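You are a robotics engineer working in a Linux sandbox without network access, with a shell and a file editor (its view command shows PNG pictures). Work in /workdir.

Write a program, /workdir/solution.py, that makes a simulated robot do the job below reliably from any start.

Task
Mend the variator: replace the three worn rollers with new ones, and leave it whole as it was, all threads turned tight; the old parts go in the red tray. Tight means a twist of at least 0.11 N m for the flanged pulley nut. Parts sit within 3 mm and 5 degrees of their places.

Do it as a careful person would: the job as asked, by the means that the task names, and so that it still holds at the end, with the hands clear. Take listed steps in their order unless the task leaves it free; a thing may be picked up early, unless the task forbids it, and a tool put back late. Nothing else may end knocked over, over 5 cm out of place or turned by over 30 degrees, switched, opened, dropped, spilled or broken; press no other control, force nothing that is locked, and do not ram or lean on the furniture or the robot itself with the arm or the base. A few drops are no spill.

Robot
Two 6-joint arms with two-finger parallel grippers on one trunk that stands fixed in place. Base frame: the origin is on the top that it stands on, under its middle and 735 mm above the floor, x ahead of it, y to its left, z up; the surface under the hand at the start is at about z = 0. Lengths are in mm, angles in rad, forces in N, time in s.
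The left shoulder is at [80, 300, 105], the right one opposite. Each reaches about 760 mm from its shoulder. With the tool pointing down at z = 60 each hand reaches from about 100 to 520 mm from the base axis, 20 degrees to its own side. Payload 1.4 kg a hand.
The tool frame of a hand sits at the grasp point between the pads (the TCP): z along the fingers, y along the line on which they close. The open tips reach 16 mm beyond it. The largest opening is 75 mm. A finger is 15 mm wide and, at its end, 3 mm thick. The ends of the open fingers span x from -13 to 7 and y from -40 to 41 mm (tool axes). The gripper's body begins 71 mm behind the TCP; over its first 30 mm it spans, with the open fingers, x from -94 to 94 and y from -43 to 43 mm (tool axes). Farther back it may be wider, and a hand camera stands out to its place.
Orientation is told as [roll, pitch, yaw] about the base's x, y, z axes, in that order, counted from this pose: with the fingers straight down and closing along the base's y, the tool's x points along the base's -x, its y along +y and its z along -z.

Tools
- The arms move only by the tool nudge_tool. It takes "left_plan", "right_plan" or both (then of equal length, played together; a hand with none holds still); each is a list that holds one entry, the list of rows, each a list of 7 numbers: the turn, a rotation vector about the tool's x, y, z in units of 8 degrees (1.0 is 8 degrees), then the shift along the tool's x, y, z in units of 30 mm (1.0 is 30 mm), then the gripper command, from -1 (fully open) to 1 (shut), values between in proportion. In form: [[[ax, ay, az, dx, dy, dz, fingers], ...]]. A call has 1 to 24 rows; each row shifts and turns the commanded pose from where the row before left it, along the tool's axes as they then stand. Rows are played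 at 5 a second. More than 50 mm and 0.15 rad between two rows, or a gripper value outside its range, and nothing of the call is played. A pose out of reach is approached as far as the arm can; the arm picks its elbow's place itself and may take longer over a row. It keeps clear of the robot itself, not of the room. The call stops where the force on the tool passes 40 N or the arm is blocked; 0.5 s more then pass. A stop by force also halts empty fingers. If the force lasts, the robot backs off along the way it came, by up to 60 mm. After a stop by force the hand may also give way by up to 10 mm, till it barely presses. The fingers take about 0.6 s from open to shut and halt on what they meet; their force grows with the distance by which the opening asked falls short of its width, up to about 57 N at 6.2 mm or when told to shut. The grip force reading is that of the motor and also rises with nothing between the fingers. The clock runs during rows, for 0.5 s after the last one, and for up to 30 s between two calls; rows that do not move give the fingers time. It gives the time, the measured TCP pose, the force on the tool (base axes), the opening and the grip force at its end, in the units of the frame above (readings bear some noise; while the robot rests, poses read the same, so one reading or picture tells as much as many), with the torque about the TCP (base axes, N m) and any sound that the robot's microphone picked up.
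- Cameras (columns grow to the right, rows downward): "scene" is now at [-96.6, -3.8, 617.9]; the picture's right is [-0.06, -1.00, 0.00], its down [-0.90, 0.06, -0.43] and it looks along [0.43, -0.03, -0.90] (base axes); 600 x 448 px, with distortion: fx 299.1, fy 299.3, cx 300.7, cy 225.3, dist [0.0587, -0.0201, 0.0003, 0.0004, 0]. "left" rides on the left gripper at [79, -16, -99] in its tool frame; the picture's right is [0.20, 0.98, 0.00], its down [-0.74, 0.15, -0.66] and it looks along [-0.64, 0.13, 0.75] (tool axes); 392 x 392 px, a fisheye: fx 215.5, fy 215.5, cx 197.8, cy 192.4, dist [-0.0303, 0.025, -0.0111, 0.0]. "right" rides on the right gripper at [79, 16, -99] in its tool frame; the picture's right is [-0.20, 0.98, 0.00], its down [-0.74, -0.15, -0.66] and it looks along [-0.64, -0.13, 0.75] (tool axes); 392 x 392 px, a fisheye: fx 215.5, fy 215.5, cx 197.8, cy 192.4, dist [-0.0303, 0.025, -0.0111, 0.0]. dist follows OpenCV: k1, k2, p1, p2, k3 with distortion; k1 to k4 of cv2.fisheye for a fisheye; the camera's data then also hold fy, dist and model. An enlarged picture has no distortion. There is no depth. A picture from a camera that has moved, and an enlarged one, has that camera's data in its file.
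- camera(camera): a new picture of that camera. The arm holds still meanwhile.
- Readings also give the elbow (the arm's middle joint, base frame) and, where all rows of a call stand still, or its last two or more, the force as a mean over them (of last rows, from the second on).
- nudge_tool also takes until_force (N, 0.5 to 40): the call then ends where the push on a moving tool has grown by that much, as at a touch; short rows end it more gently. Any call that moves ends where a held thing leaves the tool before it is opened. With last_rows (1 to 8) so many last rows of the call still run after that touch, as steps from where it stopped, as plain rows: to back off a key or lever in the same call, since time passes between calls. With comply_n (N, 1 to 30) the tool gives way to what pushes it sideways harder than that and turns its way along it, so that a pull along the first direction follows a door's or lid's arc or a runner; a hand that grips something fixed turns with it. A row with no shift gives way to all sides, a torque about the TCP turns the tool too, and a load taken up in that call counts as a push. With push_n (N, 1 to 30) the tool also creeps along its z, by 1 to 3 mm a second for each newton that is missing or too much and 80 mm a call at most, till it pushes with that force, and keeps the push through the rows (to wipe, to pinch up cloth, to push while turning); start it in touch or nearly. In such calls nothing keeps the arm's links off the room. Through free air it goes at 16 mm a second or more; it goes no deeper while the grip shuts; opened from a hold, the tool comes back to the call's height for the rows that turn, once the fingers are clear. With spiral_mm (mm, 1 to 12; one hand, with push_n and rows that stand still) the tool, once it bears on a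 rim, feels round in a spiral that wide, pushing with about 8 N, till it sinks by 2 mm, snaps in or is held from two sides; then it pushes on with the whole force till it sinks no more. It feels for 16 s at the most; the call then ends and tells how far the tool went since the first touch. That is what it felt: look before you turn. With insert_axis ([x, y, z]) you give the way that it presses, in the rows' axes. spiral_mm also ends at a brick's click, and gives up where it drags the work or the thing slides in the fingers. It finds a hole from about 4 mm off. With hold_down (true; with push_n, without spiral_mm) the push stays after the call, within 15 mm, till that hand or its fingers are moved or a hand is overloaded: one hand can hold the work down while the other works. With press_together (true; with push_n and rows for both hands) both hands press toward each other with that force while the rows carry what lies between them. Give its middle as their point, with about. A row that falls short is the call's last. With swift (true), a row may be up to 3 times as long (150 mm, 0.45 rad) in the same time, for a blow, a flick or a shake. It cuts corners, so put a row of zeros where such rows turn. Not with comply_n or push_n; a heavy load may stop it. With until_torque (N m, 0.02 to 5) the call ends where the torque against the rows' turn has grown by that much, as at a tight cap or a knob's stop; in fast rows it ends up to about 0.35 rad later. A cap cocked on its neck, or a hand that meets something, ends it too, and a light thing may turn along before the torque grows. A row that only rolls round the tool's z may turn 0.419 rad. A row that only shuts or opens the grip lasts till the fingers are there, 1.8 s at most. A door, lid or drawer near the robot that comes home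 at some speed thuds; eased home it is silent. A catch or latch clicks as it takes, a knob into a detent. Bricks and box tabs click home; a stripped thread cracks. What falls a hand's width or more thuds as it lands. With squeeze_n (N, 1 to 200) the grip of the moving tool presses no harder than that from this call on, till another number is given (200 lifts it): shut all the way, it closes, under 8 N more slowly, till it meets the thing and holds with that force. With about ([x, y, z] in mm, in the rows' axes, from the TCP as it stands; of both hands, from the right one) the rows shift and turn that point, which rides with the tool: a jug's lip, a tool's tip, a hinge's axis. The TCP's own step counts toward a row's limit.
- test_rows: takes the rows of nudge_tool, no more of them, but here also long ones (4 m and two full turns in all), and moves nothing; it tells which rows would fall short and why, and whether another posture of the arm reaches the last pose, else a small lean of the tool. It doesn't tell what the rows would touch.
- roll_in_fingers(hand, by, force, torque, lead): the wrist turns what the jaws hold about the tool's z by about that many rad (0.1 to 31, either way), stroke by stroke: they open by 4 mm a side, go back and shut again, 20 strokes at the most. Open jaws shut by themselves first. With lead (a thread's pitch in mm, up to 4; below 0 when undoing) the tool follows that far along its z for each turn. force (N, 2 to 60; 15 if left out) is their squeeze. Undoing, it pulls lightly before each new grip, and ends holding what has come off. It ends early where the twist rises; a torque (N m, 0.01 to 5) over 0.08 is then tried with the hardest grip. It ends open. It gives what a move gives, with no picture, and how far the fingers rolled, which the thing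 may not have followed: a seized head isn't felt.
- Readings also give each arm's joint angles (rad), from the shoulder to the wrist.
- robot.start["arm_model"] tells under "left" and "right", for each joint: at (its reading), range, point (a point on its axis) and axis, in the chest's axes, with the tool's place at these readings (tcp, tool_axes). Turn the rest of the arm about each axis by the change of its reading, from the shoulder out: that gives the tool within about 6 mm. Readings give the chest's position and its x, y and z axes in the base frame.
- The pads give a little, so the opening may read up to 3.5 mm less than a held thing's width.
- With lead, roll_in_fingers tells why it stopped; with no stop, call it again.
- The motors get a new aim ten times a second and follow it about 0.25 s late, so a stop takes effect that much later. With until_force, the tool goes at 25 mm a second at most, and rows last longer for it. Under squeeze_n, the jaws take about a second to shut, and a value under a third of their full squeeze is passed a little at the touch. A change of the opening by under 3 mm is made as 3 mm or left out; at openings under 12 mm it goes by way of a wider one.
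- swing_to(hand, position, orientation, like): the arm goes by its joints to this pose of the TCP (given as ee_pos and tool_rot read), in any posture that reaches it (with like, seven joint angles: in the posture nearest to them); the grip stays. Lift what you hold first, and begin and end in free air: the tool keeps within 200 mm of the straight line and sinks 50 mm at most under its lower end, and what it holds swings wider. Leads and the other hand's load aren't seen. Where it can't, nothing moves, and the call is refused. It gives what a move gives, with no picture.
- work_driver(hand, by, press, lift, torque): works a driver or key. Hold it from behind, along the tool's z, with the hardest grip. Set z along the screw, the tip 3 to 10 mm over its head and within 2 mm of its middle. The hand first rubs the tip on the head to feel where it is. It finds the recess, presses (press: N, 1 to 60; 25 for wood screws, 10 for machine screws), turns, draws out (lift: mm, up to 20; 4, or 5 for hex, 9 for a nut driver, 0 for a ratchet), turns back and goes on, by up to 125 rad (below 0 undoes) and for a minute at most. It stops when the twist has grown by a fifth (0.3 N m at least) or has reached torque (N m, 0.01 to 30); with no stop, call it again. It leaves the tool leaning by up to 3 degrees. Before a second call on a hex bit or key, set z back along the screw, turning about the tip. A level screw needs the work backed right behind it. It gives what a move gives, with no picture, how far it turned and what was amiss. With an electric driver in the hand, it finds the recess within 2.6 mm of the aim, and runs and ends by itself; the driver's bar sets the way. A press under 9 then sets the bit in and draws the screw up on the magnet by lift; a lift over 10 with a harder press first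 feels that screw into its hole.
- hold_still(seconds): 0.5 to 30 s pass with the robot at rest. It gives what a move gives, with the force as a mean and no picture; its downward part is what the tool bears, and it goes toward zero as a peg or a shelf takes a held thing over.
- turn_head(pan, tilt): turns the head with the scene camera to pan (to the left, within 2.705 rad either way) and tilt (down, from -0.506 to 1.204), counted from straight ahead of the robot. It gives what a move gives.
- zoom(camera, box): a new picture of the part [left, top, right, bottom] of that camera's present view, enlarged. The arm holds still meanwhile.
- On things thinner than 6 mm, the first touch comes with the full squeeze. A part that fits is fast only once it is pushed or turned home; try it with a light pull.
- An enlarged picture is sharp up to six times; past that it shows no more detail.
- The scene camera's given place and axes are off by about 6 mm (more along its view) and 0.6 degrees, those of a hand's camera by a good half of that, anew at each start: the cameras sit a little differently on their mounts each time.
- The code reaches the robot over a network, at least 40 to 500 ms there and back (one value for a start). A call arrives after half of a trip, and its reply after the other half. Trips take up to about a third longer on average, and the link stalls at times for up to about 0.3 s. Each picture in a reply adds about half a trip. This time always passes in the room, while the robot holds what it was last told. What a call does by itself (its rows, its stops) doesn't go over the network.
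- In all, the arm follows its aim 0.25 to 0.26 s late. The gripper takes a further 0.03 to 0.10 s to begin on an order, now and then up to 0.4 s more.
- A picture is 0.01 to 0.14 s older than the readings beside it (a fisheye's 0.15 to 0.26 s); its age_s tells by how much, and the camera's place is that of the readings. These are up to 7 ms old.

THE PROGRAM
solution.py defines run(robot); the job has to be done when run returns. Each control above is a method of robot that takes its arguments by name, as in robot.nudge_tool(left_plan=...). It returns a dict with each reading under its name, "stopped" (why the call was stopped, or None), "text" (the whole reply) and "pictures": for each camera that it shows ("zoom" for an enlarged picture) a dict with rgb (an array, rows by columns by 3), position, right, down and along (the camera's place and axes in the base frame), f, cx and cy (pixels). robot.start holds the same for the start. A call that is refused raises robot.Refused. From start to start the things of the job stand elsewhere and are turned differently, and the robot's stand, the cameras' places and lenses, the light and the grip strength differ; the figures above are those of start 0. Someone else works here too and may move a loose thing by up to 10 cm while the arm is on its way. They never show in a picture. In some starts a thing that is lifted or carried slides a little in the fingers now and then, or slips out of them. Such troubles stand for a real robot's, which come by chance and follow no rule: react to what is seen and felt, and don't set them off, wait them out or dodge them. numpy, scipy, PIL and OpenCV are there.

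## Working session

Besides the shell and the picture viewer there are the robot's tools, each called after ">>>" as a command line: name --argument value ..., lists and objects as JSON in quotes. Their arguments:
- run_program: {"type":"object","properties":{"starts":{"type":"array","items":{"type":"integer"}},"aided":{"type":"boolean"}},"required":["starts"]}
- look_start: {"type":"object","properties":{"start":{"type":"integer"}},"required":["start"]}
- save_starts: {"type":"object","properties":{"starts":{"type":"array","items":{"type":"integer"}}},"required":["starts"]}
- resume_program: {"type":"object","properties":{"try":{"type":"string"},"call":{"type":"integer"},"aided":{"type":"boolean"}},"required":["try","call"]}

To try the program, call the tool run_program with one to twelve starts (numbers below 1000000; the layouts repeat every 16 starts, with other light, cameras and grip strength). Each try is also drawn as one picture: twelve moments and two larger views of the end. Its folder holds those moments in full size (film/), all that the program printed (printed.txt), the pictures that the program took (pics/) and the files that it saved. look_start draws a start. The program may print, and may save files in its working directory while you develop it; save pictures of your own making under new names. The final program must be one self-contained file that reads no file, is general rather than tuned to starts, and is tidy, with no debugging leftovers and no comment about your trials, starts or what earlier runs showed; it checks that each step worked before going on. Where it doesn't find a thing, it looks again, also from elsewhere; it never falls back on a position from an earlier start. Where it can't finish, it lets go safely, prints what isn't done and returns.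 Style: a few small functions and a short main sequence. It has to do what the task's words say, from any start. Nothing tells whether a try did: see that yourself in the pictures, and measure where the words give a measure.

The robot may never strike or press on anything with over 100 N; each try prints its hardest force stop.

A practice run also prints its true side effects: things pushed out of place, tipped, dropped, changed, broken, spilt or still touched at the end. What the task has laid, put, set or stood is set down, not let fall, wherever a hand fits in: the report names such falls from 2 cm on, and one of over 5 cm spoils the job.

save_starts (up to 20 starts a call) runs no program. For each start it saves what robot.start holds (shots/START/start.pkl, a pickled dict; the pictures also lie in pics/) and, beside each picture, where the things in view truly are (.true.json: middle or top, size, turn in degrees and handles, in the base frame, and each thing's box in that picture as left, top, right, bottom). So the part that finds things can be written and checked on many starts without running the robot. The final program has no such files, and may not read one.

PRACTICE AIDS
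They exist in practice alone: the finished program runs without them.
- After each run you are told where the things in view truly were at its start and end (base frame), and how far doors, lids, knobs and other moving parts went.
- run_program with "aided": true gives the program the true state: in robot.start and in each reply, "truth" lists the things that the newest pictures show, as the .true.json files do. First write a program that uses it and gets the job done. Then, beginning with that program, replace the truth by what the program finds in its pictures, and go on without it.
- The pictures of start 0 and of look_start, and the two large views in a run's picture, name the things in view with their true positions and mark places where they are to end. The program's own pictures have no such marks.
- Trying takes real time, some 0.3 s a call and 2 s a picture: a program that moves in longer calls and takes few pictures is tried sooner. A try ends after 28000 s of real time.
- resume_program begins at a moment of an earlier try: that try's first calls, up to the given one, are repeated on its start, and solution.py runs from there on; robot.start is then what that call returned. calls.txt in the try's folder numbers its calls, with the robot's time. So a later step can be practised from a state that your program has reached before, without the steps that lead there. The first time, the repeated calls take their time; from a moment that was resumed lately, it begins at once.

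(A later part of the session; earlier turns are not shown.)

```bash
cd /workdir; cat src/d_scene.py
```

```text
# ---------------------------------------------------------------- the bench as the head sees it

CELL = 2.
TABLE = np.dstack(np.meshgrid(np.arange(0, 560, CELL), np.arange(-420, 420, CELL), [0], indexing='ij'))


def head_view(robot, camera, points):
    return View(enlarge(robot, 'scene', camera, points), camera)


def find_variator(robot):
    """The variator's pose and the true pose of the head's camera, or None."""
    camera = lens_pose(robot.camera(camera='scene')['pictures']['scene'])
    view = head_view(robot, camera, grid((40, 520), (-330, 330), [0]))
    steps = grid(np.arange(-140, 190, 5), np.arange(-260, 260, 5), *[[0]] * 4)
    turns = [upright([250, 0, 0], yaw) for yaw in np.radians(np.arange(-45, 45, 6))]
    marks = np.array([view.scores(VARIATOR, T, steps, 4) for T in turns])
    k, j = np.unravel_index(marks.argmax(), marks.shape)
    rough = moved(turns[k], steps[j])
    view = head_view(robot, camera, place(rough, drum(115, 0, 90, sides=8)))
    seen, _, met = view.find(VARIATOR, [rough], spread(6, 6, 4, 0.008, 0.008, 0.06))
    if met < 0.5:
        return None
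    # The variator stands upright on the table, so what is seen of its height and tilt is the camera's error.
    off = carried(camera[:3, 3] - seen[:3, 3])
    doubt = np.linalg.inv(off) @ spread(3.5, 3.5, 4.5, 0.006, 0.006, 0.006) @ np.linalg.inv(off).T
    tilt = step_to(upright([*seen[:2, 3], 0], heading(seen[:3, 0])), seen)[2:5]
    true = moved(seen, -doubt[:, 2:5] @ np.linalg.solve(doubt[2:5, 2:5], tilt))
    variator = upright([*true[:2, 3], 0], heading(true[:3, 0]))
    return variator, variator @ np.linalg.inv(seen) @ camera


def depth_in(mask):
    """For each cell of the table, how far it lies inside the mask."""
    return CELL * cv2.distanceTransform(np.pad(mask, 1).astype(np.uint8), cv2.DIST_L2, 5)[1:-1, 1:-1]


def peaks(mask, least, gap):
    """Up to five points of the table that lie deepest inside the mask, at least so deep and so far apart."""
    depth = depth_in(mask)
    depth, points = cv2.GaussianBlur(depth, (0, 0), 1.5) * (depth >= least), []
    while depth.max() > 0 and len(points) < 5:
        points.append(TABLE[np.unravel_index(depth.argmax(), depth.shape)])
        depth *= apart(TABLE, points[-1]) > gap
    return points


def red_at(view, points):
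    return view.shows(points) & (view.share('green', points) < -0.19)


def tray_spots(view):
    """Points in the tray, well away from its walls, with room for a roller, the roomiest first."""
    foot, free, rim = (red_at(view, TABLE + height * UP) for height in (0, 14, 28))
    spots = peaks(free & (depth_in(binary_fill_holes(foot) & binary_fill_holes(rim)) > 14), 11, 14)
    if not spots:
        raise Mishap('the tray was not seen')
    return spots


class Bench:
    """The two hands and what is known of the things before them."""

    def __init__(self, robot):
        self.robot, self.hands = robot, [Hand(robot, side) for side in ('left', 'right')]
        for pan, tilt in (robot.start['head pan, tilt'], (0, 1.05), (0.3, 1.1), (-0.3, 1.1)):
            if not np.allclose((pan, tilt), robot.start['head pan, tilt']):
                robot.turn_head(pan=pan, tilt=tilt)
            if found := find_variator(robot):
                break
        else:
            raise Trouble('the variator was not found')
        self.variator, self.eye = found
        self.axis = self.variator[:3, 3]
        self.main = min(self.hands, key=lambda hand: apart(hand.pivots[0], self.axis))
        self.ready, self.takers, self.tried = set(), [self.main], []  # hands that are calibrated, hands wanted, grips
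        self.posts, self.turn, self.plated = 0., 0., True  # how the sheave is turned, how the plate was, whether it is on
        self.undisturbed, self.seated = set(range(6)), []  # channels whose rollers are in place, and those rollers' poses
        self.laid, self.binned, self.tight = {}, 0, False  # where parts were laid, worn rollers in the tray, the nut
        self.bare, self.heights = np.zeros(TABLE.shape[:2], bool), np.full(TABLE.shape[:2], 55.)
        self.open = apart(TABLE, (200, 0)) < 190
        self.first_tones = self.survey().tones(TABLE + 12 * UP)
        self.open = self.bare

    def close_view(self):
        return head_view(self.robot, self.eye, self.axis + drum(62, 55, 105, sides=8))

    def survey(self, view=None):
        """Maps where the table is bare and how high things may stand, as far as the view, or the head, shows it."""
        self.overview = view = view or head_view(self.robot, self.eye, grid((30, 480), (-380, 380), [0]))
        shown, tones = view.shows(TABLE), cv2.GaussianBlur(view.tones(TABLE), (0, 0), 1.2)
        if (shown & self.open).sum() > 300:
            self.wood = np.median(tones[shown & self.open], 0)
            blue, green, light = (tones - self.wood).transpose(2, 0, 1)
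            bare = (abs(blue) < 0.2) & (abs(green) < 0.037) & (abs(light) < 0.7)
            low = ((abs(blue) < 0.2) & (green > -0.11)) | ((green > 0.06) & (blue < 4 * green))  # wood, rollers
            tray = depth_in(depth_in(green < -0.2) < 20) < 28
            heights = np.select([bare, tray & (green < -0.037), low], [0, 30, 18],
                                np.maximum(55, 1.5 * depth_in(~low)))
            self.bare, self.heights = np.where(shown, bare, self.bare), np.where(shown, heights, self.heights)
            self.level(place(self.variator, np.vstack([drum(100, 0), drum(55, 100)])))
            for T in self.seated:
                self.heights[apart(TABLE, T[:3, 3]) < 10] = CHANNEL_Z + 10
        return view

    def level(self, hull):
        """Takes a thing off the map of heights."""
        self.heights[self.overview.shows(TABLE) & ~self.overview.shows(TABLE, [hull])] = 0

    def spots(self, part, view, region=True):
        """Where the view shows the part's colour in about its size, other than in its place."""
        points, hidden = TABLE + 12 * UP, [place(T, 1.2 * NEW.hull) for T in self.seated if part is not PLATE]
        tint, light = np.split(view.tones(points) - self.wood, [2], -1)
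        mask, brass = (((tint > low) & (tint < high)).all(-1) for low, high in (part.tint, NUT.tint))
        if part is PLATE:
            mask &= view.shows(points, [self.axis + drum(58, 30, 75)]) | (light[..., 0] < 0.1)
        if part is WORN:
            hidden += [place(T, 1.15 * other.hull) for other, T in self.laid.items() if other is not WORN]
            mask = (mask | brass & (depth_in(~mask) < 9)) & (depth_in(tint[..., 1] > -0.2) > 9)
        mask = cv2.morphologyEx(mask.astype(np.uint8), cv2.MORPH_CLOSE, np.ones((5, 5))) > 0
        mask &= view.shows(points, hidden) & (apart(points, (0, 0)) < 560) & (region | (part is NEW))
        spots = [self.first_met(view, at + 12 * UP) for at in peaks(mask, max(3.9, 0.35 * part.radius), 1.4 * part.radius)]
        return sorted(spots, key=lambda at: -at[2])

    def first_met(self, view, at):
        """Where a thing lies that the view shows at this point above the table: there, or on the variator before it."""
        ray = np.array([view.point_at(view.project(at), height) for height in np.arange(124, 11, -2)])
        met = np.flatnonzero((self.clearance(ray) < 0) & (apart(ray, self.axis) < 60))
        return ray[max(0, met[0] - 4)] if met.size else at

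    def changes(self, view):
        """Where the head's view shows the variator's top or differs from its first one."""
        differs = (np.abs(view.tones(TABLE + 12 * UP) - self.first_tones) > (0.1, 0.05, 0.3)).any(-1)
        return differs | (view.shows(TABLE + 12 * UP) & ~view.shows(TABLE + 12 * UP, [self.axis + drum(48, 70, 85)]))

    def clearance(self, points):
        """How far each point stays from the variator, the mast and the arms' feet."""
        drums = [(57.5, 57.5), (51, 69), (11, 88), (7, SHAFT_Z)] + [(47.6, 80), (32, 85), (14, NUT_Z)] * self.plated
        solids = [(self.axis, radius, top) for radius, top in drums]
        solids += [(self.axis + out * flat(self.posts + k * 2 * np.pi / 3), 1.8, 89) for k in range(3) for out in (41, 44, 47)]
        solids += [((0, 0), 51, 15), ((0, 0), 28, 700)] + [(hand.pivots[0], 40, 140) for hand in self.hands]
        base = (np.abs(place(np.linalg.inv(self.variator), points)) - [70, 70, 8]).max(1)
        rim = np.maximum(abs(apart(points, self.axis) - 49) - 2, points[:, 2] - 73.3)
        return np.min([base, rim, *(np.maximum(apart(points, at) - radius, points[:, 2] - top) for at, radius, top in solids)], 0)

    def crowding(self, points):
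        """How deep these points may lie within other things, or within the room that the arms keep round their feet."""
        i, j = ((points - TABLE[0, 0])[:, :2] / CELL).round().astype(int).clip(0, np.array(self.bare.shape) - 1).T
        depths = (self.heights[i, j] > 0) * (self.heights[i, j] + 5 - points[:, 2]).clip(0)
        return np.sort(depths)[-8:].mean() + sum(max(0, 75 - apart(points, hand.pivots[0]).min()) for hand in self.hands)

    def free_spots(self, radius, near):
        """Points of the table with bare room for a thing of this radius, the roomiest and nearest first."""
        points, room = TABLE[::6, ::6].reshape(-1, 3), depth_in(self.bare)[::6, ::6].ravel()
        cost = 0.15 * apart(points, near) - np.minimum(room, radius + 30)
        usable = (room > radius + 6) & (apart(points, (0, 0)) > 125) & (points[:, 0] > 50) & (points[:, 0] < 400)
        for hand in self.hands:
            usable &= apart(points, hand.pivots[0]) > 170
        return points[usable][np.argsort(cost[usable])]

    def times_tried(self, G):
        return sum(np.linalg.norm(step_to(old, G) / [25, 25, 25, 0.3, 0.3, 0.3]) < 1 for old in self.tried)

    def channel(self, k):
        """The frame of a roller's place, with x outward along its channel."""
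        return upright(self.axis, self.posts + np.radians(30 + 60 * k)) @ pose([CHANNEL_R, 0, CHANNEL_Z])

    def rest(self, *hands):
        for hand in hands:
            if apart(hand.pose[:3, 3], hand.home[:3, 3]) > 30:
                hand.travel(hand.home)

    def use(self, hand):
        """Gives the bench to this hand. The first time, it learns its errors from three views of the variator."""
        self.rest(*set(self.hands) - {hand})
        if hand not in self.ready:
            found = False
            for angle in (0, 1.2, -1.2):
                hand.travel(hand_pose(self.axis + 142 * UP, hand.bearing(self.axis) + angle))
                found = found or hand.find_fingers()
                if found:
                    self.sight(hand)
            if not found:
                raise Mishap(f'the {hand.side} camera does not show the fingers')
            self.ready.add(hand)
        return hand

    def sight(self, hand):
        view = hand.sight(self.variator) or hand.sight(self.variator)
        if not view:
            raise Mishap(f'the {hand.side} camera does not show the variator')
        return view
```

```bash
cd /workdir; cat src/e_carry.py
```

```text
# ---------------------------------------------------------------- loose parts

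def lying(view, part, at, tilt):
    """The part's poses with this tilt, in all directions, that put it where the view shows this point."""
    for yaw in np.radians(np.arange(0, 360, 15)) if 0 < tilt < np.pi else [0]:
        T = upright((0, 0, 0), yaw) @ pose(rotation=turn([tilt, 0, 0]))
        hull = place(T, part.hull)
        middle = view.point_at(view.project(at), at[2] - 12 + hull[:, 2].mean() - hull[:, 2].min())
        yield moved(T, middle - hull.mean(0))


def identify(bench, view, part, at):
    """The pose of the part whose colour the view shows at this point, or None."""
    ray = (at - view.camera[:3, 3]) / np.linalg.norm(at - view.camera[:3, 3])

    def fit(guesses, sway=0.08):
        doubt = spread(*[part.radius / 5] * 3, sway, sway, 0.15)
        doubt[:3, :3] += (part.radius / 2.5) ** 2 * np.outer(ray, ray)
        T, _, met = view.find(part.shape, guesses, doubt)
        if part.period:
            T, _, met = view.find(part.shape, turns_of(part, T), doubt)
        hull = place(T, part.hull)
        gap = min(*bench.clearance(hull), *hull[:, 2])
        return met - max(0, abs(gap) - 10) / 50 - sway, met, T

    fits = [fit(list(lying(view, part, at, tilt)), 0.04 if tilt == part.tilts[0] else 0.08) for tilt in part.tilts]
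    if part is PLATE:  # its rim looks the same from the other face, and when it leans the other way
        T = max(fits, key=lambda fit: fit[1])[2]
        fits += [fit([moved(T, np.r_[0, 0, 0, spin * ray]) @ pose(rotation=turn([flip, 0, 0]))])
                 for spin, flip in grid((0, np.pi), (0, np.pi))[1:]]
    _, met, T = max(fits, key=lambda fit: fit[0])
    return T if met > 0.5 else None


def look_down(bench, hand, G):
    """Brings the hand high over this pose and maps the table around it. Gives the view."""
    hand.travel(hand.aloft(G))
    return bench.survey(hand.look(G[:3, 3] * [1, 1, 0] + drum(130, 0, sides=8)))


def visit(bench, at):
    """Has the nearer hand look down on this point. Gives the hand and its view."""
    hand = bench.use(min(bench.hands, key=lambda hand: apart(hand.pivots[0], at) - 120 * (hand in bench.takers)))
    return hand, look_down(bench, hand, hand_pose(np.clip(at, -330, 350), hand.bearing(at)))


def likely_places(bench, part):
    """Where a loose part may be: where it was laid, where the head sees it, and where the hands do on a tour."""
    if part in bench.laid:
        yield np.r_[bench.laid[part][:2, 3], 12]
    for _ in range(2):
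        bench.rest(*bench.hands)
        view = bench.survey()
        yield from bench.spots(part, view, bench.changes(view))
    for at in ((130, -100), (240, -290), (340, -110), (340, 100), (240, 290), (130, 100)):
        yield from bench.spots(part, visit(bench, np.r_[at, 0.])[1], depth_in(bench.open) > 10)[:2]


def inspect(bench, part, at):
    """The part's pose as a hand sees it at about this point, or None."""
    view = visit(bench, at)[0].look(at + drum(part.radius + 35, 0, sides=8))
    near = [spot for spot in bench.spots(part, view) if np.linalg.norm(spot - at) < 23 + part.radius]
    near.sort(key=lambda spot: apart(spot, at))
    fits = (identify(bench, view, part, spot) for spot in [*near[:2], at])
    return next((T for T in fits if T is not None), None)


def seek(bench, part):
    """The pose of a loose part, or None. Of turns that look the same, it gives the one that the part was laid with."""
    for at in likely_places(bench, part):
        with suppress(Mishap):
            if (T := inspect(bench, part, at)) is not None:
                change = heading((np.linalg.inv(T) @ bench.laid.get(part, T))[:3, 0])
                return T @ upright((0, 0, 0), change - wrap(change, part.period)) if part.period else T
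    return None


def holds(bench, part, T):
    """Where fingers can close on the part: the point that their tips aim at, how short they stay, yaw, width, cost."""
    along, lies = heading(T[:3, 2]) + np.array([0, np.pi]), abs(T[2, 2]) < 0.7
    if part is PLATE:
        ahead = heading(T[:3, 0]) - bench.turn + bench.main.bearing(bench.axis)
        yaws = [(ahead + aside + k * part.period, 0.5 * abs(k)) for aside in (-1.4, 1.4) for k in (-1, 0, 1)]
        return [(place(T, HUB_GRIP * UP), 0, yaw, part.width, cost) for yaw, cost in yaws + [(yaw, 0.7) for yaw in along]]
    if part is NUT and T[2, 2] > 0.7:
        return [(place(T, NUT_GRIP * UP), 0, heading(T[:3, 0]) + k * part.period, part.width, 0) for k in range(6)]
    yaws = np.add.outer(along, (0, -0.35, 0.35) if lies else np.arange(6) * np.pi / 6).ravel()
    by_ends = [(T[:3, 3], 1.5, yaw + np.pi / 2, part.width, 0) for yaw in along if lies and part is not NUT]
    return by_ends + [(T[:3, 3], -2, yaw, np.ptp(part.hull[:, 0]) - 0.7, 0) for yaw in yaws]


def askew(part, held, pitch=0.):
    """How far a held part is from the way it should lie, with the hand at this pitch."""
    return abs(np.arccos((turn([0, pitch, 0]) @ DOWN @ held[:3, 2])[2].clip(-1, 1)) - part.tilts[0])


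def best_pitch(part, held):
    return min(np.radians(np.arange(-38, 29, 2)), key=lambda pitch: askew(part, held, pitch) + 0.1 * abs(pitch))


def fit_for_work(bench, hand, part, held, width):
    return hand in bench.takers and abs(width - part.width) < 2.3 and askew(part, held) < 0.1


def grip_costs(bench, part, T, G, width):
    """For each hand, what speaks against gripping the part at T with the hand at G, apart from the things around."""
    loose = np.linalg.inv(G) @ T
    held = squared(loose)
    squaring = np.linalg.norm(step_to(loose, held)[3:])
    cost = 4 * askew(part, held, best_pitch(part, held)) + squaring + 10 * squaring ** 2
    cost += 0.8 * bench.times_tried(G)
    for hand in bench.hands:
        twist = abs(wrap(heading(G[:3, 1]) - np.pi / 2 - hand.bearing(T[:3, 3])))
        effort = apart(hand.pivots[0], T[:3, 3]) / 1500 + 0.02 * twist
        yield hand, cost + effort + 1.5 * (not fit_for_work(bench, hand, part, held, width))


def grips(bench, part, T):
    """Ways to grip a loose part, the best first: the hand, its pose, the part's width and the fingers' opening."""
    floor, ways = place(T, part.hull)[:, 2].min(), []
    for point, short, yaw, width, extra in holds(bench, part, T):
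        for pitch, lean in np.radians(grid((0, 6, -6, 12, -12, 20, -20, 27, -27, -38), (0, 8, -8, 16, -16))):
            costs = list(grip_costs(bench, part, T, hand_pose(point, yaw, pitch, lean, short), width))
            for opening, rise, worse in ((width + SPARE, 0, 0), (width + 9, 0, 0.3), (width + 9, 3, 0.8)):
                G = hand_pose(point, yaw, pitch, lean, short + rise)
                worse += extra + abs(pitch) + 1.5 * abs(lean) + bench.crowding(place(G, hand_points(opening))) / 10
                ways += [(cost + worse, hand, G, width, opening) for hand, cost in costs]
    for _, hand, G, width, opening in sorted(ways, key=lambda way: way[0]):
        whole, upper = place(G, np.vstack([hand_points(opening), hand_points(width)])), place(G, hand_points(opening, 22))
        if all(min(bench.clearance(at).min(), at[:, 2].min() - floor + 1) > room for at, room in ((upper, 9), (whole, 2))):
            yield hand, G, width, opening


def pinch(point, angle, side):
    """The tool's pose with the fingers slanting down to this point, in this direction, with one or the other on top."""
    return hand_pose(point, angle + side * np.pi / 2, lean=side * 0.85)


def rim_grips(bench, T):
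    """Ways to pinch the rim of the plate that lies on its hub, in the form in which grips gives them."""
    ways = []
    for angle, side in grid(np.radians(np.arange(0, 360, 15)), (1, -1)):
        G = pinch(place(T, (3 * UP - 38 * flat(angle) @ T[:3, :3])), angle, side)
        points = place(G, hand_points(36))
        if min(*bench.clearance(points) - 8, *points[:, 2]) > 1:
            cost = bench.crowding(points) / 10 + 0.8 * bench.times_tried(G)
            ways += [(cost + abs(wrap(angle - hand.bearing(T[:3, 3]))), hand, G) for hand in bench.hands]
    return [(hand, G, 2.2, 36) for _, hand, G in sorted(ways, key=lambda way: way[0])]


def pick(bench, part, T):
    """Picks up the loose part at T and gives the hand that has it."""
    bench.level(place(T, 1.3 * part.hull))
    for hand, G, width, opening in rim_grips(bench, T) if part is PLATE and T[2, 2] < 0 else grips(bench, part, T):
        if hand.reaches(G) and bench.use(hand).allows(G, opening):
            break
    else:
        raise Mishap(f'the {part.name} is out of reach')
    bench.tried.append(G)
    hand.open_to(opening)
    hand.travel(moved(G, 40 * UP))
    for height, doubt in ((16, spread(3, 3, 2.5, 0.04, 0.04, 0.1)), (0, spread(1, 1, 1.2, 0.03, 0.03, 0.04))):
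        seen = hand.locate(part, [T], doubt)
        G, T = upright(seen[:3, 3], step_to(T, seen)[5]) @ pose(-T[:3, 3]) @ G, seen
        hand.go(moved(G, height * UP), 2 if height else 1.2)
    hand.take(width)
    hand.carry(part, T, hand.pose)
    bench.laid.pop(part, None)
    hand.lift(32)
    hand.check_arrival(15)
    hand.measure_held()
    return hand


def set_down(hand, G):
    hand.travel(moved(G, 22 * UP))
    hand.go(moved(G, 8 * UP))
    hand.lower(moved(G, -1 * UP))
    hand.open_to(hand.load + SPARE)
    hand.lift(30)


def resting_places(bench, hand):
    """Poses in which the hand can lay its part on the bare table, as near to the way it should lie as the grip allows."""
    part, pitch, opening = hand.part, best_pitch(hand.part, hand.held), hand.load + SPARE
    for spot in bench.free_spots(part.radius, part.aside * np.sign(hand.pivots[0, :2]))[:150]:
        if any(taker.reaches(hand_pose(spot + 30 * UP, taker.bearing(spot))) for taker in bench.takers):
            for angle in (0, 0.8, -0.8, 1.5, -1.5):
                G = hand_pose(spot, hand.bearing(spot) + angle, pitch)
                hull, points = place(G @ hand.held, part.hull), place(G, hand_points(opening))
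                shift = spot - [*hull.mean(0)[:2], min(hull[:, 2].min(), points[:, 2].min() - 2)]
                G, points = moved(G, shift), points + shift
                if not bench.crowding(points) and bench.clearance(points).min() > 15 and hand.allows(G, opening):
                    yield G


def turn_over(bench, hand):
    """Turns the pinched plate hub up, stands it on its far rim and lets the near one down."""
    look_down(bench, hand, hand.pose)
    side = -np.sign(hand.source[2, 1])
    for spot in bench.free_spots(PLATE.radius, hand.source[:3, 3])[:150]:
        for angle in hand.bearing(spot) + np.array([0, 0.5, -0.5, 1, -1, 1.5, -1.5]):
            steep, low = (pinch(spot + ahead * flat(angle) + up * UP, angle, side) for ahead, up in ((2, 72), (-62, 22)))
            points = np.vstack([place(G, hand_points(30)) for G in (steep, low)])
            if not bench.crowding(points) and bench.clearance(points).min() > 15 and hand.reaches(steep) and hand.allows(low, 30):
                hand.travel(moved(steep, 22 * UP))
                hand.lower(steep)
                hand.open_to(30)
                hand.follow([hand.pose, low], 4)
                return hand.lift(30)
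    return set_down(hand, hand.source)


def set_aside(bench, hand):
    """Lays the carried part on the table, after a look at the place. If there is no room, it goes back."""
    if hand.load < 8:
        return turn_over(bench, hand)
    hand.measure_held()
    G = next(resting_places(bench, hand), hand.source)
    look_down(bench, hand, G)
    hand.measure_held()
    G = next(resting_places(bench, hand), G)
    bench.laid[hand.part] = G @ hand.held
    set_down(hand, G)


def found(bench, part):
    T = seek(bench, part)
    if T is None:
        raise Mishap(f'the {part.name} was not found')
    return T


def fetch(bench, part):
    """Picks up the loose part and gives the hand. If the grip is unfit for the work, the part is only laid better."""
    hand = pick(bench, part, found(bench, part))
    if fit_for_work(bench, hand, part, hand.held, hand.load):
        bench.tried.clear()
        return hand
    return set_aside(bench, hand)


def clear_away(bench, part):
    """Tells whether the loose part lies clear of the variator and covers nothing, and moves it if not."""
    T = found(bench, part)
    clear = apart(T[:3, 3], bench.axis) > 58 + part.radius and (part is NUT or T[2, 3] < 5)
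    return clear or set_aside(bench, pick(bench, part, T))


def free_hands(bench):
    """Lays down what is still carried, lets go of the rest, and takes the hands out of the head's view."""
    for hand in bench.hands:
        if hand.grip == 1 and not hand.part:
            hand.open_to(hand.wide)
        if apart(hand.pose[:3, 3], bench.axis) < 70 and hand.pose[2, 3] < 135:
            hand.lift(138 - hand.pose[2, 3], 4)
        if hand.part:
            set_aside(bench, hand)
        bench.rest(hand)
```

```bash
cd /workdir; cat src/f_job.py src/g_main.py; cat dev/dropsol.py dev/devsol.py
```

```text
# ---------------------------------------------------------------- the rollers
# Each step of the job is one try: it looks first, tells if the step is done, and else does the next piece of it.

def read_channels(bench):
    """Which channels the head sees with a 'new' or a 'worn' roller in place, or 'none'; None if they are covered."""
    view, channels, before = bench.close_view(), dict(new=[], worn=[], none=[]), bench.posts

    def best(shape, angles):
        return max(angles, key=lambda angle: view.scores(shape, upright(bench.axis, angle), gap=1.5)[0])

    walls = best(RIBS, np.radians(np.arange(0, 60, 0.4)))
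    bench.posts += wrap(best(POSTS, (walls, walls + np.pi / 3)) - before, 2 * np.pi / 3)
    for k in range(6):
        points = place(bench.channel(k), grid(np.arange(-5, 6), np.arange(-5, 6), [7]))
        shown = view.shows(points, [bench.axis + part[0] for part in SHAFT])
        green, blue = (np.median(view.share(colour, points[shown | ~shown.any()])) for colour in ('green', 'blue'))
        kind = 'new' if green > 0.25 else 'worn' if blue < bench.wood[0] + 0.37 else 'none'
        channels[kind if k in bench.undisturbed else 'none'].append(k)
    if not channels['new']:
        bench.posts = before
        return None
    bench.seated = [bench.channel(k) @ LYING for k in channels['new'] + channels['worn']]
    return channels


def open_channels(bench):
    channels = read_channels(bench)
    if not channels:
        raise Mishap('the channels were not seen')
    return channels


def channel_grip(bench, hand, k):
    """The best pose, in the channel's frame, in which this hand can hold a roller by its ends there, or None."""
    frame, ways = bench.channel(k), []
    shut, wide = hand_points(15, 6), hand_points(22, 6)
    for pitch, flip in grid(np.radians(np.arange(-28, 29, 4)), (0, np.pi)):
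        grip = hand_pose((0, 0, 0), flip, pitch, short=2 + 5 * abs(np.tan(pitch)))
        room = min(*bench.clearance(place(frame @ grip, shut)), *1.5 + bench.clearance(place(frame @ grip, wide)), 3.5)
        ways.append((2 * abs(pitch) - room, grip))
    for cost, grip in sorted(ways, key=lambda way: way[0]):
        if cost < 0 and hand.reaches(frame @ grip, moved(frame @ grip, 24 * UP), slack=0.05):
            return grip
    return None


def ways_in(bench, hands, channels):
    """The pairs of a hand and a channel that it can work in."""
    ways = [(hand, k) for hand in hands for k in channels if channel_grip(bench, hand, k) is not None]
    if not ways:
        raise Mishap('a channel is out of reach')
    return ways


def enter_channel(bench, hand, k):
    """Brings the fingers, with or without a roller, down into the channel. Tells whether they got there."""
    grip = channel_grip(bench, hand, k)
    if grip is None:
        raise Mishap('a channel is out of reach')
    hand.travel(bench.channel(k) @ pose([6, 0, 32]) @ grip)
    if hand.part:
        hand.measure_held()
        grip = moved(grip, [1, 0, 0] - (grip @ hand.held)[:3, 3])
        grip = moved(grip, max(0, 1 - place(grip, hand_points(15))[:, 2].min()) * UP)
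    for height, near in ((22, 2), (14.5, 0.8)):
        T, _, met = bench.sight(hand).find(RIBS, [upright(bench.axis, bench.posts)], spread(*[0.2] * 3, 1e-3, 1e-3, 0.08))
        bench.posts += wrap(heading(T[:3, 0]) - bench.posts) * (met > 0.4)
        hand.go(bench.channel(k) @ pose(height * UP) @ grip, near)
    return hand.lower(bench.channel(k) @ grip)


def leave_channel(bench, hand, k):
    hand.lift(16, 6)
    hand.follow([hand.pose, hand.leaned(moved(hand.pose, 16 * UP + 6 * bench.channel(k)[:3, 0]))], 8)


def lay_in_tray(bench, hand, tray):
    """Lays the carried roller down in the tray, which the head saw at this point."""
    upper, ways = hand_points(32, 25), []
    for rank, spot in enumerate(tray_spots(look_down(bench, hand, hand_pose(tray, hand.bearing(tray))))):
        for pitch, angle in grid(np.arange(-0.6, 0.45, 0.1), (0, 0.7, -0.7, 1.4, -1.4)):
            G = hand_pose(spot + 15 * UP, hand.bearing(spot) + angle, pitch, short=2)
            ways.append((bench.crowding(place(G, upper)) / 10 + abs(pitch) + 0.1 * abs(angle) + 0.1 * rank, G))
    for _, G in sorted(ways, key=lambda way: way[0]):
        if bench.clearance(place(G, upper)).min() > 9 and hand.allows(G, hand.load + 12):
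            break
    else:
        raise Mishap('the tray is out of reach')
    hand.travel(moved(G, 35 * UP))
    below = place(G, TIP * UP) + drum(12, -6)
    view = hand.look(below)
    if red_at(view, below).sum() < 0.7 * view.shows(below).sum():
        raise Mishap('the tray is not under the hand')
    hand.go(G)
    hand.open_to(hand.load + 12)
    bench.binned += 1
    hand.lift(40, 15)


def take_out_worn_rollers(bench):
    worn = open_channels(bench)['worn']
    if not worn and bench.binned >= 3:
        return True
    tray = tray_spots(bench.overview)[0]
    hands = sorted(bench.hands, key=lambda hand: apart(hand.pivots[0], tray))
    bench.takers = hands[:1]
    if len(worn) + bench.binned < 3:
        T = seek(bench, WORN)
        if T is None:
            bench.binned += 1
            return print('A worn roller that slipped is not on the table; it may not be in the tray.')
        hand = pick(bench, WORN, T)
    else:
        hand, k = ways_in(bench, hands, worn)[0]
        bench.use(hand).open_to(22)
        enter_channel(bench, hand, k)
        bench.undisturbed.discard(k)
        hand.take(WORN.width)
        hand.carry(WORN, bench.channel(k) @ LYING, hand.pose)
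        leave_channel(bench, hand, k)
    return lay_in_tray(bench, hand, tray) if hand in bench.takers else set_aside(bench, hand)


def put_in_new_rollers(bench):
    channels = open_channels(bench)
    if len(channels['new']) == 6:
        return True
    ways = dict(reversed(ways_in(bench, bench.hands, channels['none'])))
    bench.takers = list(ways)
    if hand := fetch(bench, NEW):
        for _ in range(3):
            if enter_channel(bench, hand, ways[hand]):
                hand.open_to(22)
                bench.undisturbed.add(ways[hand])
                return leave_channel(bench, hand, ways[hand])
            leave_channel(bench, hand, ways[hand])
        raise Mishap('a new roller does not go into its channel')
    return False


# ---------------------------------------------------------------- the ramp plate and the nut

def on_shaft(bench, part, *heights):
    """The part's pose on the shaft, at about one of these heights, as the hand above it sees it; or None."""
    bench.sight(bench.main)
    guesses = [T for height in heights for T in turns_of(part, upright(bench.axis + height * UP))]
    return bench.main.spot(part, guesses, spread(0.5, 0.5, 1.5, 0.01, 0.01, 0.06))


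def look_at_shaft(bench, part):
    """Brings the open hand over the shaft and gives the pose of the part on it, or None."""
    hand = bench.use(bench.main)
    hand.open_to(part.width + SPARE)
    hand.travel(hand_pose(bench.axis + (NUT_Z + 26) * UP, hand.bearing(bench.axis) - 1.35))
    return on_shaft(bench, part, *(NUT_Z if part is NUT else PLATE_Z) + np.arange(0, 13, 4))


def put_over_shaft(bench, seat, entry):
    """Lowers the carried part over the shaft, from the entry's height to its seat."""
    hand = bench.main

    def at(height):
        return moved(seat, (height - seat[2, 3]) * UP) @ np.linalg.inv(hand.held)

    hand.travel(at(SHAFT_Z + 8))
    for _ in range(4):
        hand.measure_held()
        for height, near in ((entry + 7, 1.5), (entry + 4, 0.7)):
            bench.sight(hand)
            hand.go(at(height), near)
        if hand.lower(at(seat[2, 3])):
            hand.part = None
            return
        hand.lift(entry + 8 - (hand.pose @ hand.held)[2, 3])
    raise Mishap(f'the {hand.part.name} does not go over the shaft')


def lift_plate(bench, plate):
    """Takes the plate off the shaft by its hub and sets it aside."""
    hand = bench.main
    ways = [hand_pose(bench.axis + (plate[2, 3] + HUB_GRIP) * UP, hand.bearing(bench.axis) + angle) for angle in (-1.4, 1.4)]
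    G = max(ways, key=lambda G: min(0.1, hand.solve(moved(G, 32 * UP))[1]))
    hand.travel(moved(G, 32 * UP))
    for height in (12, 0):
        bench.sight(hand)
        hand.go(moved(G, height * UP), 1.2)
    hand.take(PLATE.width)
    hand.carry(PLATE, plate, hand.pose)
    bench.plated = False
    hand.lift(PLATE_Z + 32 - plate[2, 3], 4)
    set_aside(bench, hand)


def take_off_plate(bench):
    plate = None if read_channels(bench) else look_at_shaft(bench, PLATE)
    if plate is None:
        return clear_away(bench, PLATE)
    bench.turn = heading(plate[:3, 0])
    return lift_plate(bench, plate)


def put_on_plate(bench):
    hand, bench.takers = bench.main, [bench.main]
    plate = None if read_channels(bench) else look_at_shaft(bench, PLATE)
    if plate is not None:
        bench.plated = True
        return plate[2, 3] < PLATE_Z + 2.5 or lift_plate(bench, plate)
    if fetch(bench, PLATE):
        off = wrap(bench.posts - bench.turn, PLATE.period)
        seats = [upright(bench.axis + PLATE_Z * UP, bench.turn + off + k * PLATE.period) for k in (0, 1, -1)]
        seat = max(seats, key=lambda seat: min(0, hand.solve(moved(seat, 32 * UP) @ np.linalg.inv(hand.held))[1]))
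        put_over_shaft(bench, seat, SHAFT_Z - 10)
        if abs(off) > 0.035:
            hand.follow([hand.pose, moved(hand.pose, np.r_[np.zeros(5), -off])], swing=0.03)
            bench.posts -= off
        hand.open_to(PLATE.width + SPARE)
    return False


def nut_grip(bench, height, yaw):
    return hand_pose(bench.axis + (height + NUT_GRIP) * UP, yaw)


def grip_nut(bench, nut, way):
    """Turns the open hand back round the nut and grips two flats. Gives the hand's yaw."""
    hand = bench.main
    middle = hand.bearing(bench.axis)
    now = middle + wrap(heading(hand.pose[:3, 1]) - np.pi / 2 - middle)
    first = middle - 1.35 * way
    first += wrap(heading(nut[:3, 0]) - first, NUT.period)
    level = hand.pose[2, 3] - TIP - NUT_GRIP
    level = level if level > nut[2, 3] + 5 else nut[2, 3]
    count = int(abs(first - now) / 0.137) + 2
    hand.follow([hand.pose] + [nut_grip(bench, level, yaw) for yaw in np.linspace(now, first, count)[1:]])
    hand.go(nut_grip(bench, nut[2, 3], first), 1.2)
    hand.take(NUT.width)
    return first


def turn_nut(bench, nut, first, way, **options):
    """Turns the gripped nut as far as the wrist goes, up (way 1) or down (-1). Gives its pose and why it stopped."""
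    hand, lead = bench.main, PITCH / (2 * np.pi)
    by = hand.bearing(bench.axis) + way * np.pi / 2 - first
    angles = np.linspace(0, by, int(abs(by) / 0.137) + 2)
    stopped = hand.follow([nut_grip(bench, nut[2, 3] + lead * angle, first + angle) for angle in angles], **options)
    by += wrap(heading(hand.pose[:3, 1]) - np.pi / 2 - first - by)
    return upright(nut[:3, 3] + lead * by * UP, first + by), stopped


def comes_off(hand, nut):
    """Pulls lightly at the gripped nut, and lifts it off if it follows."""
    before = hand.pose
    hand.lift(5)
    if hand.pose[2, 3] < before[2, 3] + 2.5:
        hand.follow([moved(before, 5 * UP), before])
        return False
    hand.carry(NUT, nut, before)
    hand.lift(20, 5)
    return True


def resists(hand):
    """Twists the gripped nut on in small steps and tells whether it bears TIGHT."""
    for _ in range(5):
        hand.play([pose(), upright((0, 0, 0), 0.04)])
        if hand.tell('ft_torque')[2] > TIGHT:
            return True
    return False


def take_off_nut(bench):
    hand, nut = bench.main, look_at_shaft(bench, NUT)
    if nut is None:
        return clear_away(bench, NUT)
    for stroke in range(24):
        nut, _ = turn_nut(bench, nut, grip_nut(bench, nut, 1), 1)
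        if nut[2, 3] > THREAD_Z - 1 and comes_off(hand, nut):
            return set_aside(bench, hand)
        hand.open_to(NUT.width + SPARE)
        if stroke % 4 == 0 and (nut := on_shaft(bench, NUT, nut[2, 3])) is None:
            break
    raise Mishap('the nut has not come off')


def start_nut(bench):
    """Sets the nut on the shaft and gives it a first half turn."""
    if hand := fetch(bench, NUT):
        first = hand.bearing(bench.axis) + np.pi / 2
        yaw = heading((hand_pose((0, 0, 0), first) @ hand.held)[:3, 0])
        put_over_shaft(bench, upright(bench.axis + THREAD_Z * UP, yaw), SHAFT_Z)
        turn_nut(bench, hand.pose @ hand.held, first, -1, until_torque=0.25)
        hand.open_to(NUT.width + SPARE)


def screw_on_nut(bench):
    hand, nut = bench.main, look_at_shaft(bench, NUT)
    if nut is None:
        return start_nut(bench)
    if bench.tight:
        if nut[2, 3] > NUT_Z + 3:
            raise Trouble('the nut is stuck above its seat')
        return True
    for stroke in range(24):
        near = nut[2, 3] < NUT_Z + 1.5
        nut, stopped = turn_nut(bench, nut, grip_nut(bench, nut, -1), -1, swing=0.05 if near else 0.138, until_torque=0.25)
        bench.tight = bool(stopped) and resists(hand)
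        hand.open_to(NUT.width + SPARE)
        if bench.tight:
            return False
        if (stroke % 4 == 3 or near or stopped) and (nut := on_shaft(bench, NUT, nut[2, 3])) is None:
            break
    raise Mishap('the nut has not got tight')


# ---------------------------------------------------------------- the job

STEPS = [(take_off_nut, 'take the nut off'), (take_off_plate, 'take the ramp plate off'),
         (take_out_worn_rollers, 'lay the worn rollers in the tray'), (put_in_new_rollers, 'put the new rollers in'),
         (put_on_plate, 'put the ramp plate on'), (screw_on_nut, 'screw the nut tight')]


def persist(bench, step):
    """Tries the step, with free hands each time, till it is seen to be done."""
    mishaps = 0
    for _ in range(20):
        try:
            free_hands(bench)
            bench.survey()
            if step(bench):
                return
        except (Mishap, bench.robot.Refused, ValueError) as mishap:
            print(f'A try failed: {mishap}.')
            mishaps += 1
            if mishaps == 7:
                break
    raise Trouble('too many tries failed')


def run(robot):
    bench, left = None, list(STEPS)
    try:
        bench = Bench(robot)
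        while left:
            persist(bench, left[0][0])
            left.pop(0)
        print('The variator is mended.')
    except (Trouble, robot.Refused) as trouble:
        print(f'Stopped: {trouble}. Not done: {", ".join(words for _, words in left)}.')
    for _ in range(3 if bench else 0):
        with suppress(Mishap, robot.Refused, ValueError):
            free_hands(bench)
import sys; sys.path.insert(0,'/workdir/dev')
import dv, core, numpy as np
def run(robot):
    rng=np.random.default_rng(int(abs(robot.start['left_ee_pos'][0]*1000+robot.start['right_ee_pos'][1]*37+robot.start['left_ee_pos'][2]*771))+SEED)
    core.STEPS[:]=[core.STEPS[k] for k in KEEP]
    # each step drops its part in so many of its long carrying travels
    names=[f.__name__ for f,_ in core.STEPS]
    left={}; t0=core.Hand.travel; p0=core.persist; now=[None]
    def persist(bench,step):
        now[0]=names[[f for f,_ in core.STEPS].index(step)]; left.setdefault(now[0],DROPS.get(now[0],0)); return p0(bench,step)
    core.persist=persist
    def travel(s,T):
        if s.part and left[now[0]] and core.apart(s.pose[:3,3],T[:3,3])>70:
            left[now[0]]-=1
            way=core.stepped(s.route(s.pose,T),10,0.05); k=max(1,int(rng.uniform(0.02,0.98)*len(way)))
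            s.follow(way[:k+1][::3]+[way[k]],33)
            dv.say('DROP',s.part.name,(s.pose@s.held)[:3,3].round())
            load=s.load; s.load=0; s.grip=1-2*(load+8)/75; s.play([core.pose()]); s.load=load; s.grip=1.; s.play([core.pose()]); s.play([core.pose()])
        return t0(s,T)
    core.Hand.travel=travel
    dv.dev_run(robot)
SEED=1
KEEP=(0,1,4,5)
DROPS=dict(take_off_nut=1,take_off_plate=1,put_on_plate=2,screw_on_nut=2)
import sys; sys.path.insert(0,'/workdir/dev')
import dv
def run(robot):
    dv.dev_run(robot)
```

```bash
cd /workdir; cat dev/t48.py; cd dev; time python3 t48.py "ramp plate" 2>&1 | tail -15 | cut -c1-200
```

```text
# spots + identify on set.pkl against the truth
from dv import *
import sys,time,types,collections
def mk(v):
    w=View(dict(rgb=v.rgb,f=v.f,cx=v.middle[0],cy=v.middle[1]),v.camera,v.covers); w.rgb=v.rgb; return w
PN={p.name:p for p in (NEW,WORN,NUT,PLATE)}
def cases(parts,pick=lambda it:True):
    for run,d in pickle.load(open('/workdir/dev/set.pkl','rb')).items():
        for it in d['items']:
            if it['part'] in parts and pick(it):
                b=Bench.__new__(Bench); vars(b).update(d['bench']); b.heights=b.heights.astype(float); rob=types.SimpleNamespace(start=d['start'])
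                b.hands=[Hand(rob,s) for s in('left','right')]; b.main=min(b.hands,key=lambda hand: apart(hand.pivots[0], b.axis)); b.takers=b.hands; b.tried=[]; b.turn=0
                b.wood,b.posts,b.laid=it['wood'],it['posts'],{}; b.plated=it['plated'] and it['part']=='nut'
                b.seated=[b.channel(k)@LYING for k in it['ch']['new']+it['ch']['worn']] if it['ch'] and not b.plated else []
                yield b,it,PN[it['part']],mk(it['view'])
def middle(part,T): return place(T,[0,0,{PLATE:12,NUT:7}.get(part,0)])
def fit(b,it,part,v):
    at=it['at']; near=sorted([s for s in b.spots(part,v) if np.linalg.norm(s-at)<23+part.radius],key=lambda s:apart(s,at))
    return next((T for T in (core.identify(b,v,part,s) for s in [*near[:2],at]) if T is not None),None)
def test(parts,pick=lambda it:True,show=True):
    ims=[]; R=collections.Counter(); t0=time.time()
    for b,it,part,v in cases(parts,pick):
        T=fit(b,it,part,v)
        if T is not None:
            tilt=np.degrees(np.arccos(T[2,2].clip(-1,1))); met=v.fit(part.shape,T,spread(*[.1]*3,*[.003]*3),reaches=(2,))[2]
        if it['true'] is None: k='none' if T is None else 'FALSE'
        elif T is None: k='MISS'
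        else:
            d=middle(part,T)-it['true']; e=abs(tilt-it['tilt']) if part.period else 0
            k='ok' if np.linalg.norm(d)<7+part.radius/7 and e<9 else 'WRONG'
        R[part.name,k]+=1
        if k.isupper():
            print(k,it['run'],it['call'],part.name,None if it['true'] is None else (it['true'].round(),it['tilt']),*([] if T is None else [middle(part,T).round(),round(tilt),'met %.2f'%met]))
            ims.append(label(overlay(v.rgb,v,[] if T is None else [(part.shape,T)],1,1.3),f"{it['run'][-2:]}:{it['call']}"))
    print(dict(R),'%.0fs'%(time.time()-t0))
    if ims and show: tile(ims[:12],4)
if __name__=='__main__': test(sys.argv[1].split(','))
FALSE 028_start42 340 ramp plate None [274.  39.  77.] 146 met 0.61
FALSE 028_start43 147 ramp plate None [180. -72.  12.] 177 met 0.66
FALSE 028_start43 158 ramp plate None [179. -72.  12.] 177 met 0.69
FALSE 028_start43 204 ramp plate None [180. -72.  12.] 177 met 0.69
FALSE 028_start43 209 ramp plate None [180. -71.  12.] 178 met 0.66
FALSE 028_start43 214 ramp plate None [181. -71.  32.] 1 met 0.61
FALSE 028_start43 239 ramp plate None [180. -72.  32.] 2 met 0.72
FALSE 028_start43 244 ramp plate None [180. -72.  11.] 177 met 0.66
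FALSE 028_start44 160 ramp plate None [  68. -134.   15.] 179 met 0.82
FALSE 028_start44 174 ramp plate None [  68. -133.   14.] 179 met 0.76
FALSE 028_start44 195 ramp plate None [  68. -133.   14.] 180 met 0.77
{('ramp plate', 'ok'): 49, ('ramp plate', 'FALSE'): 11, ('ramp plate', 'none'): 1} 264s
real	4m24.807s
user	4m23.427s
sys	0m0.910s
```

View /workdir/pics/a.png

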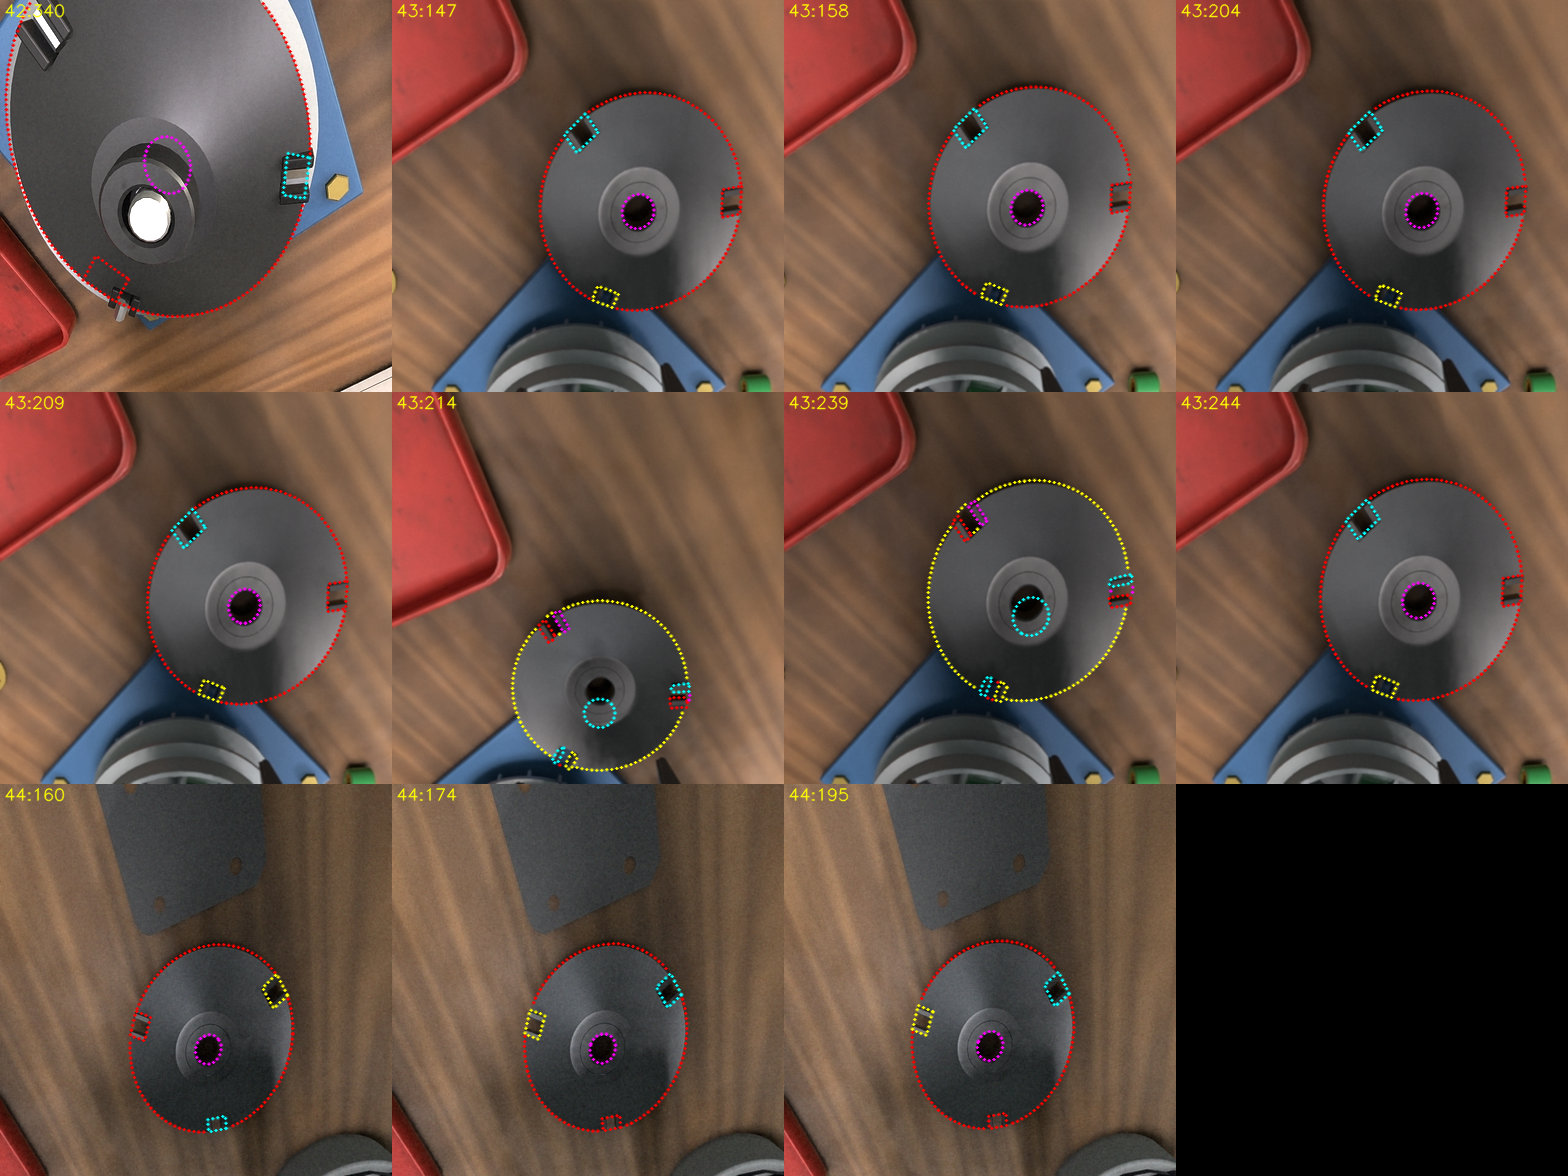

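```bash
cd /workdir/dev; rm -f ../pics/a.png; time python3 t48.py "nut,new roller,worn roller" 2>&1 | tail -25 | cut -c1-200
```

```text
WRONG 023_start16 192 worn roller (array([285., -74.,  10.]), 3) [280. -80.  16.] 90 met 0.57
MISS 023_start16 301 new roller (array([354.,  92.,  10.]), 0)
WRONG 023_start19 127 nut (array([251.,  65.,  89.]), 162) [251.  66.  92.] 141 met 0.87
MISS 023_start19 165 nut (array([231., 111.,  12.]), 25)
MISS 023_start19 250 worn roller (array([ 274., -131.,   14.]), 3)
MISS 023_start19 253 worn roller (array([273.,  -1.,  70.]), 0)
MISS 023_start22 304 new roller (array([169., -77.,  10.]), 113)
MISS 023_start22 309 new roller (array([169., -77.,  10.]), 113)
MISS 025_start16 416 nut (array([355., 186.,   7.]), 0)
{('nut', 'ok'): 37, ('worn roller', 'none'): 11, ('worn roller', 'ok'): 4, ('new roller', 'ok'): 41, ('worn roller', 'WRONG'): 1, ('new roller', 'none'): 1, ('new roller', 'MISS'): 3, ('nut', 'none'):
real	1m47.362s
user	1m46.320s
sys	0m0.978s
```

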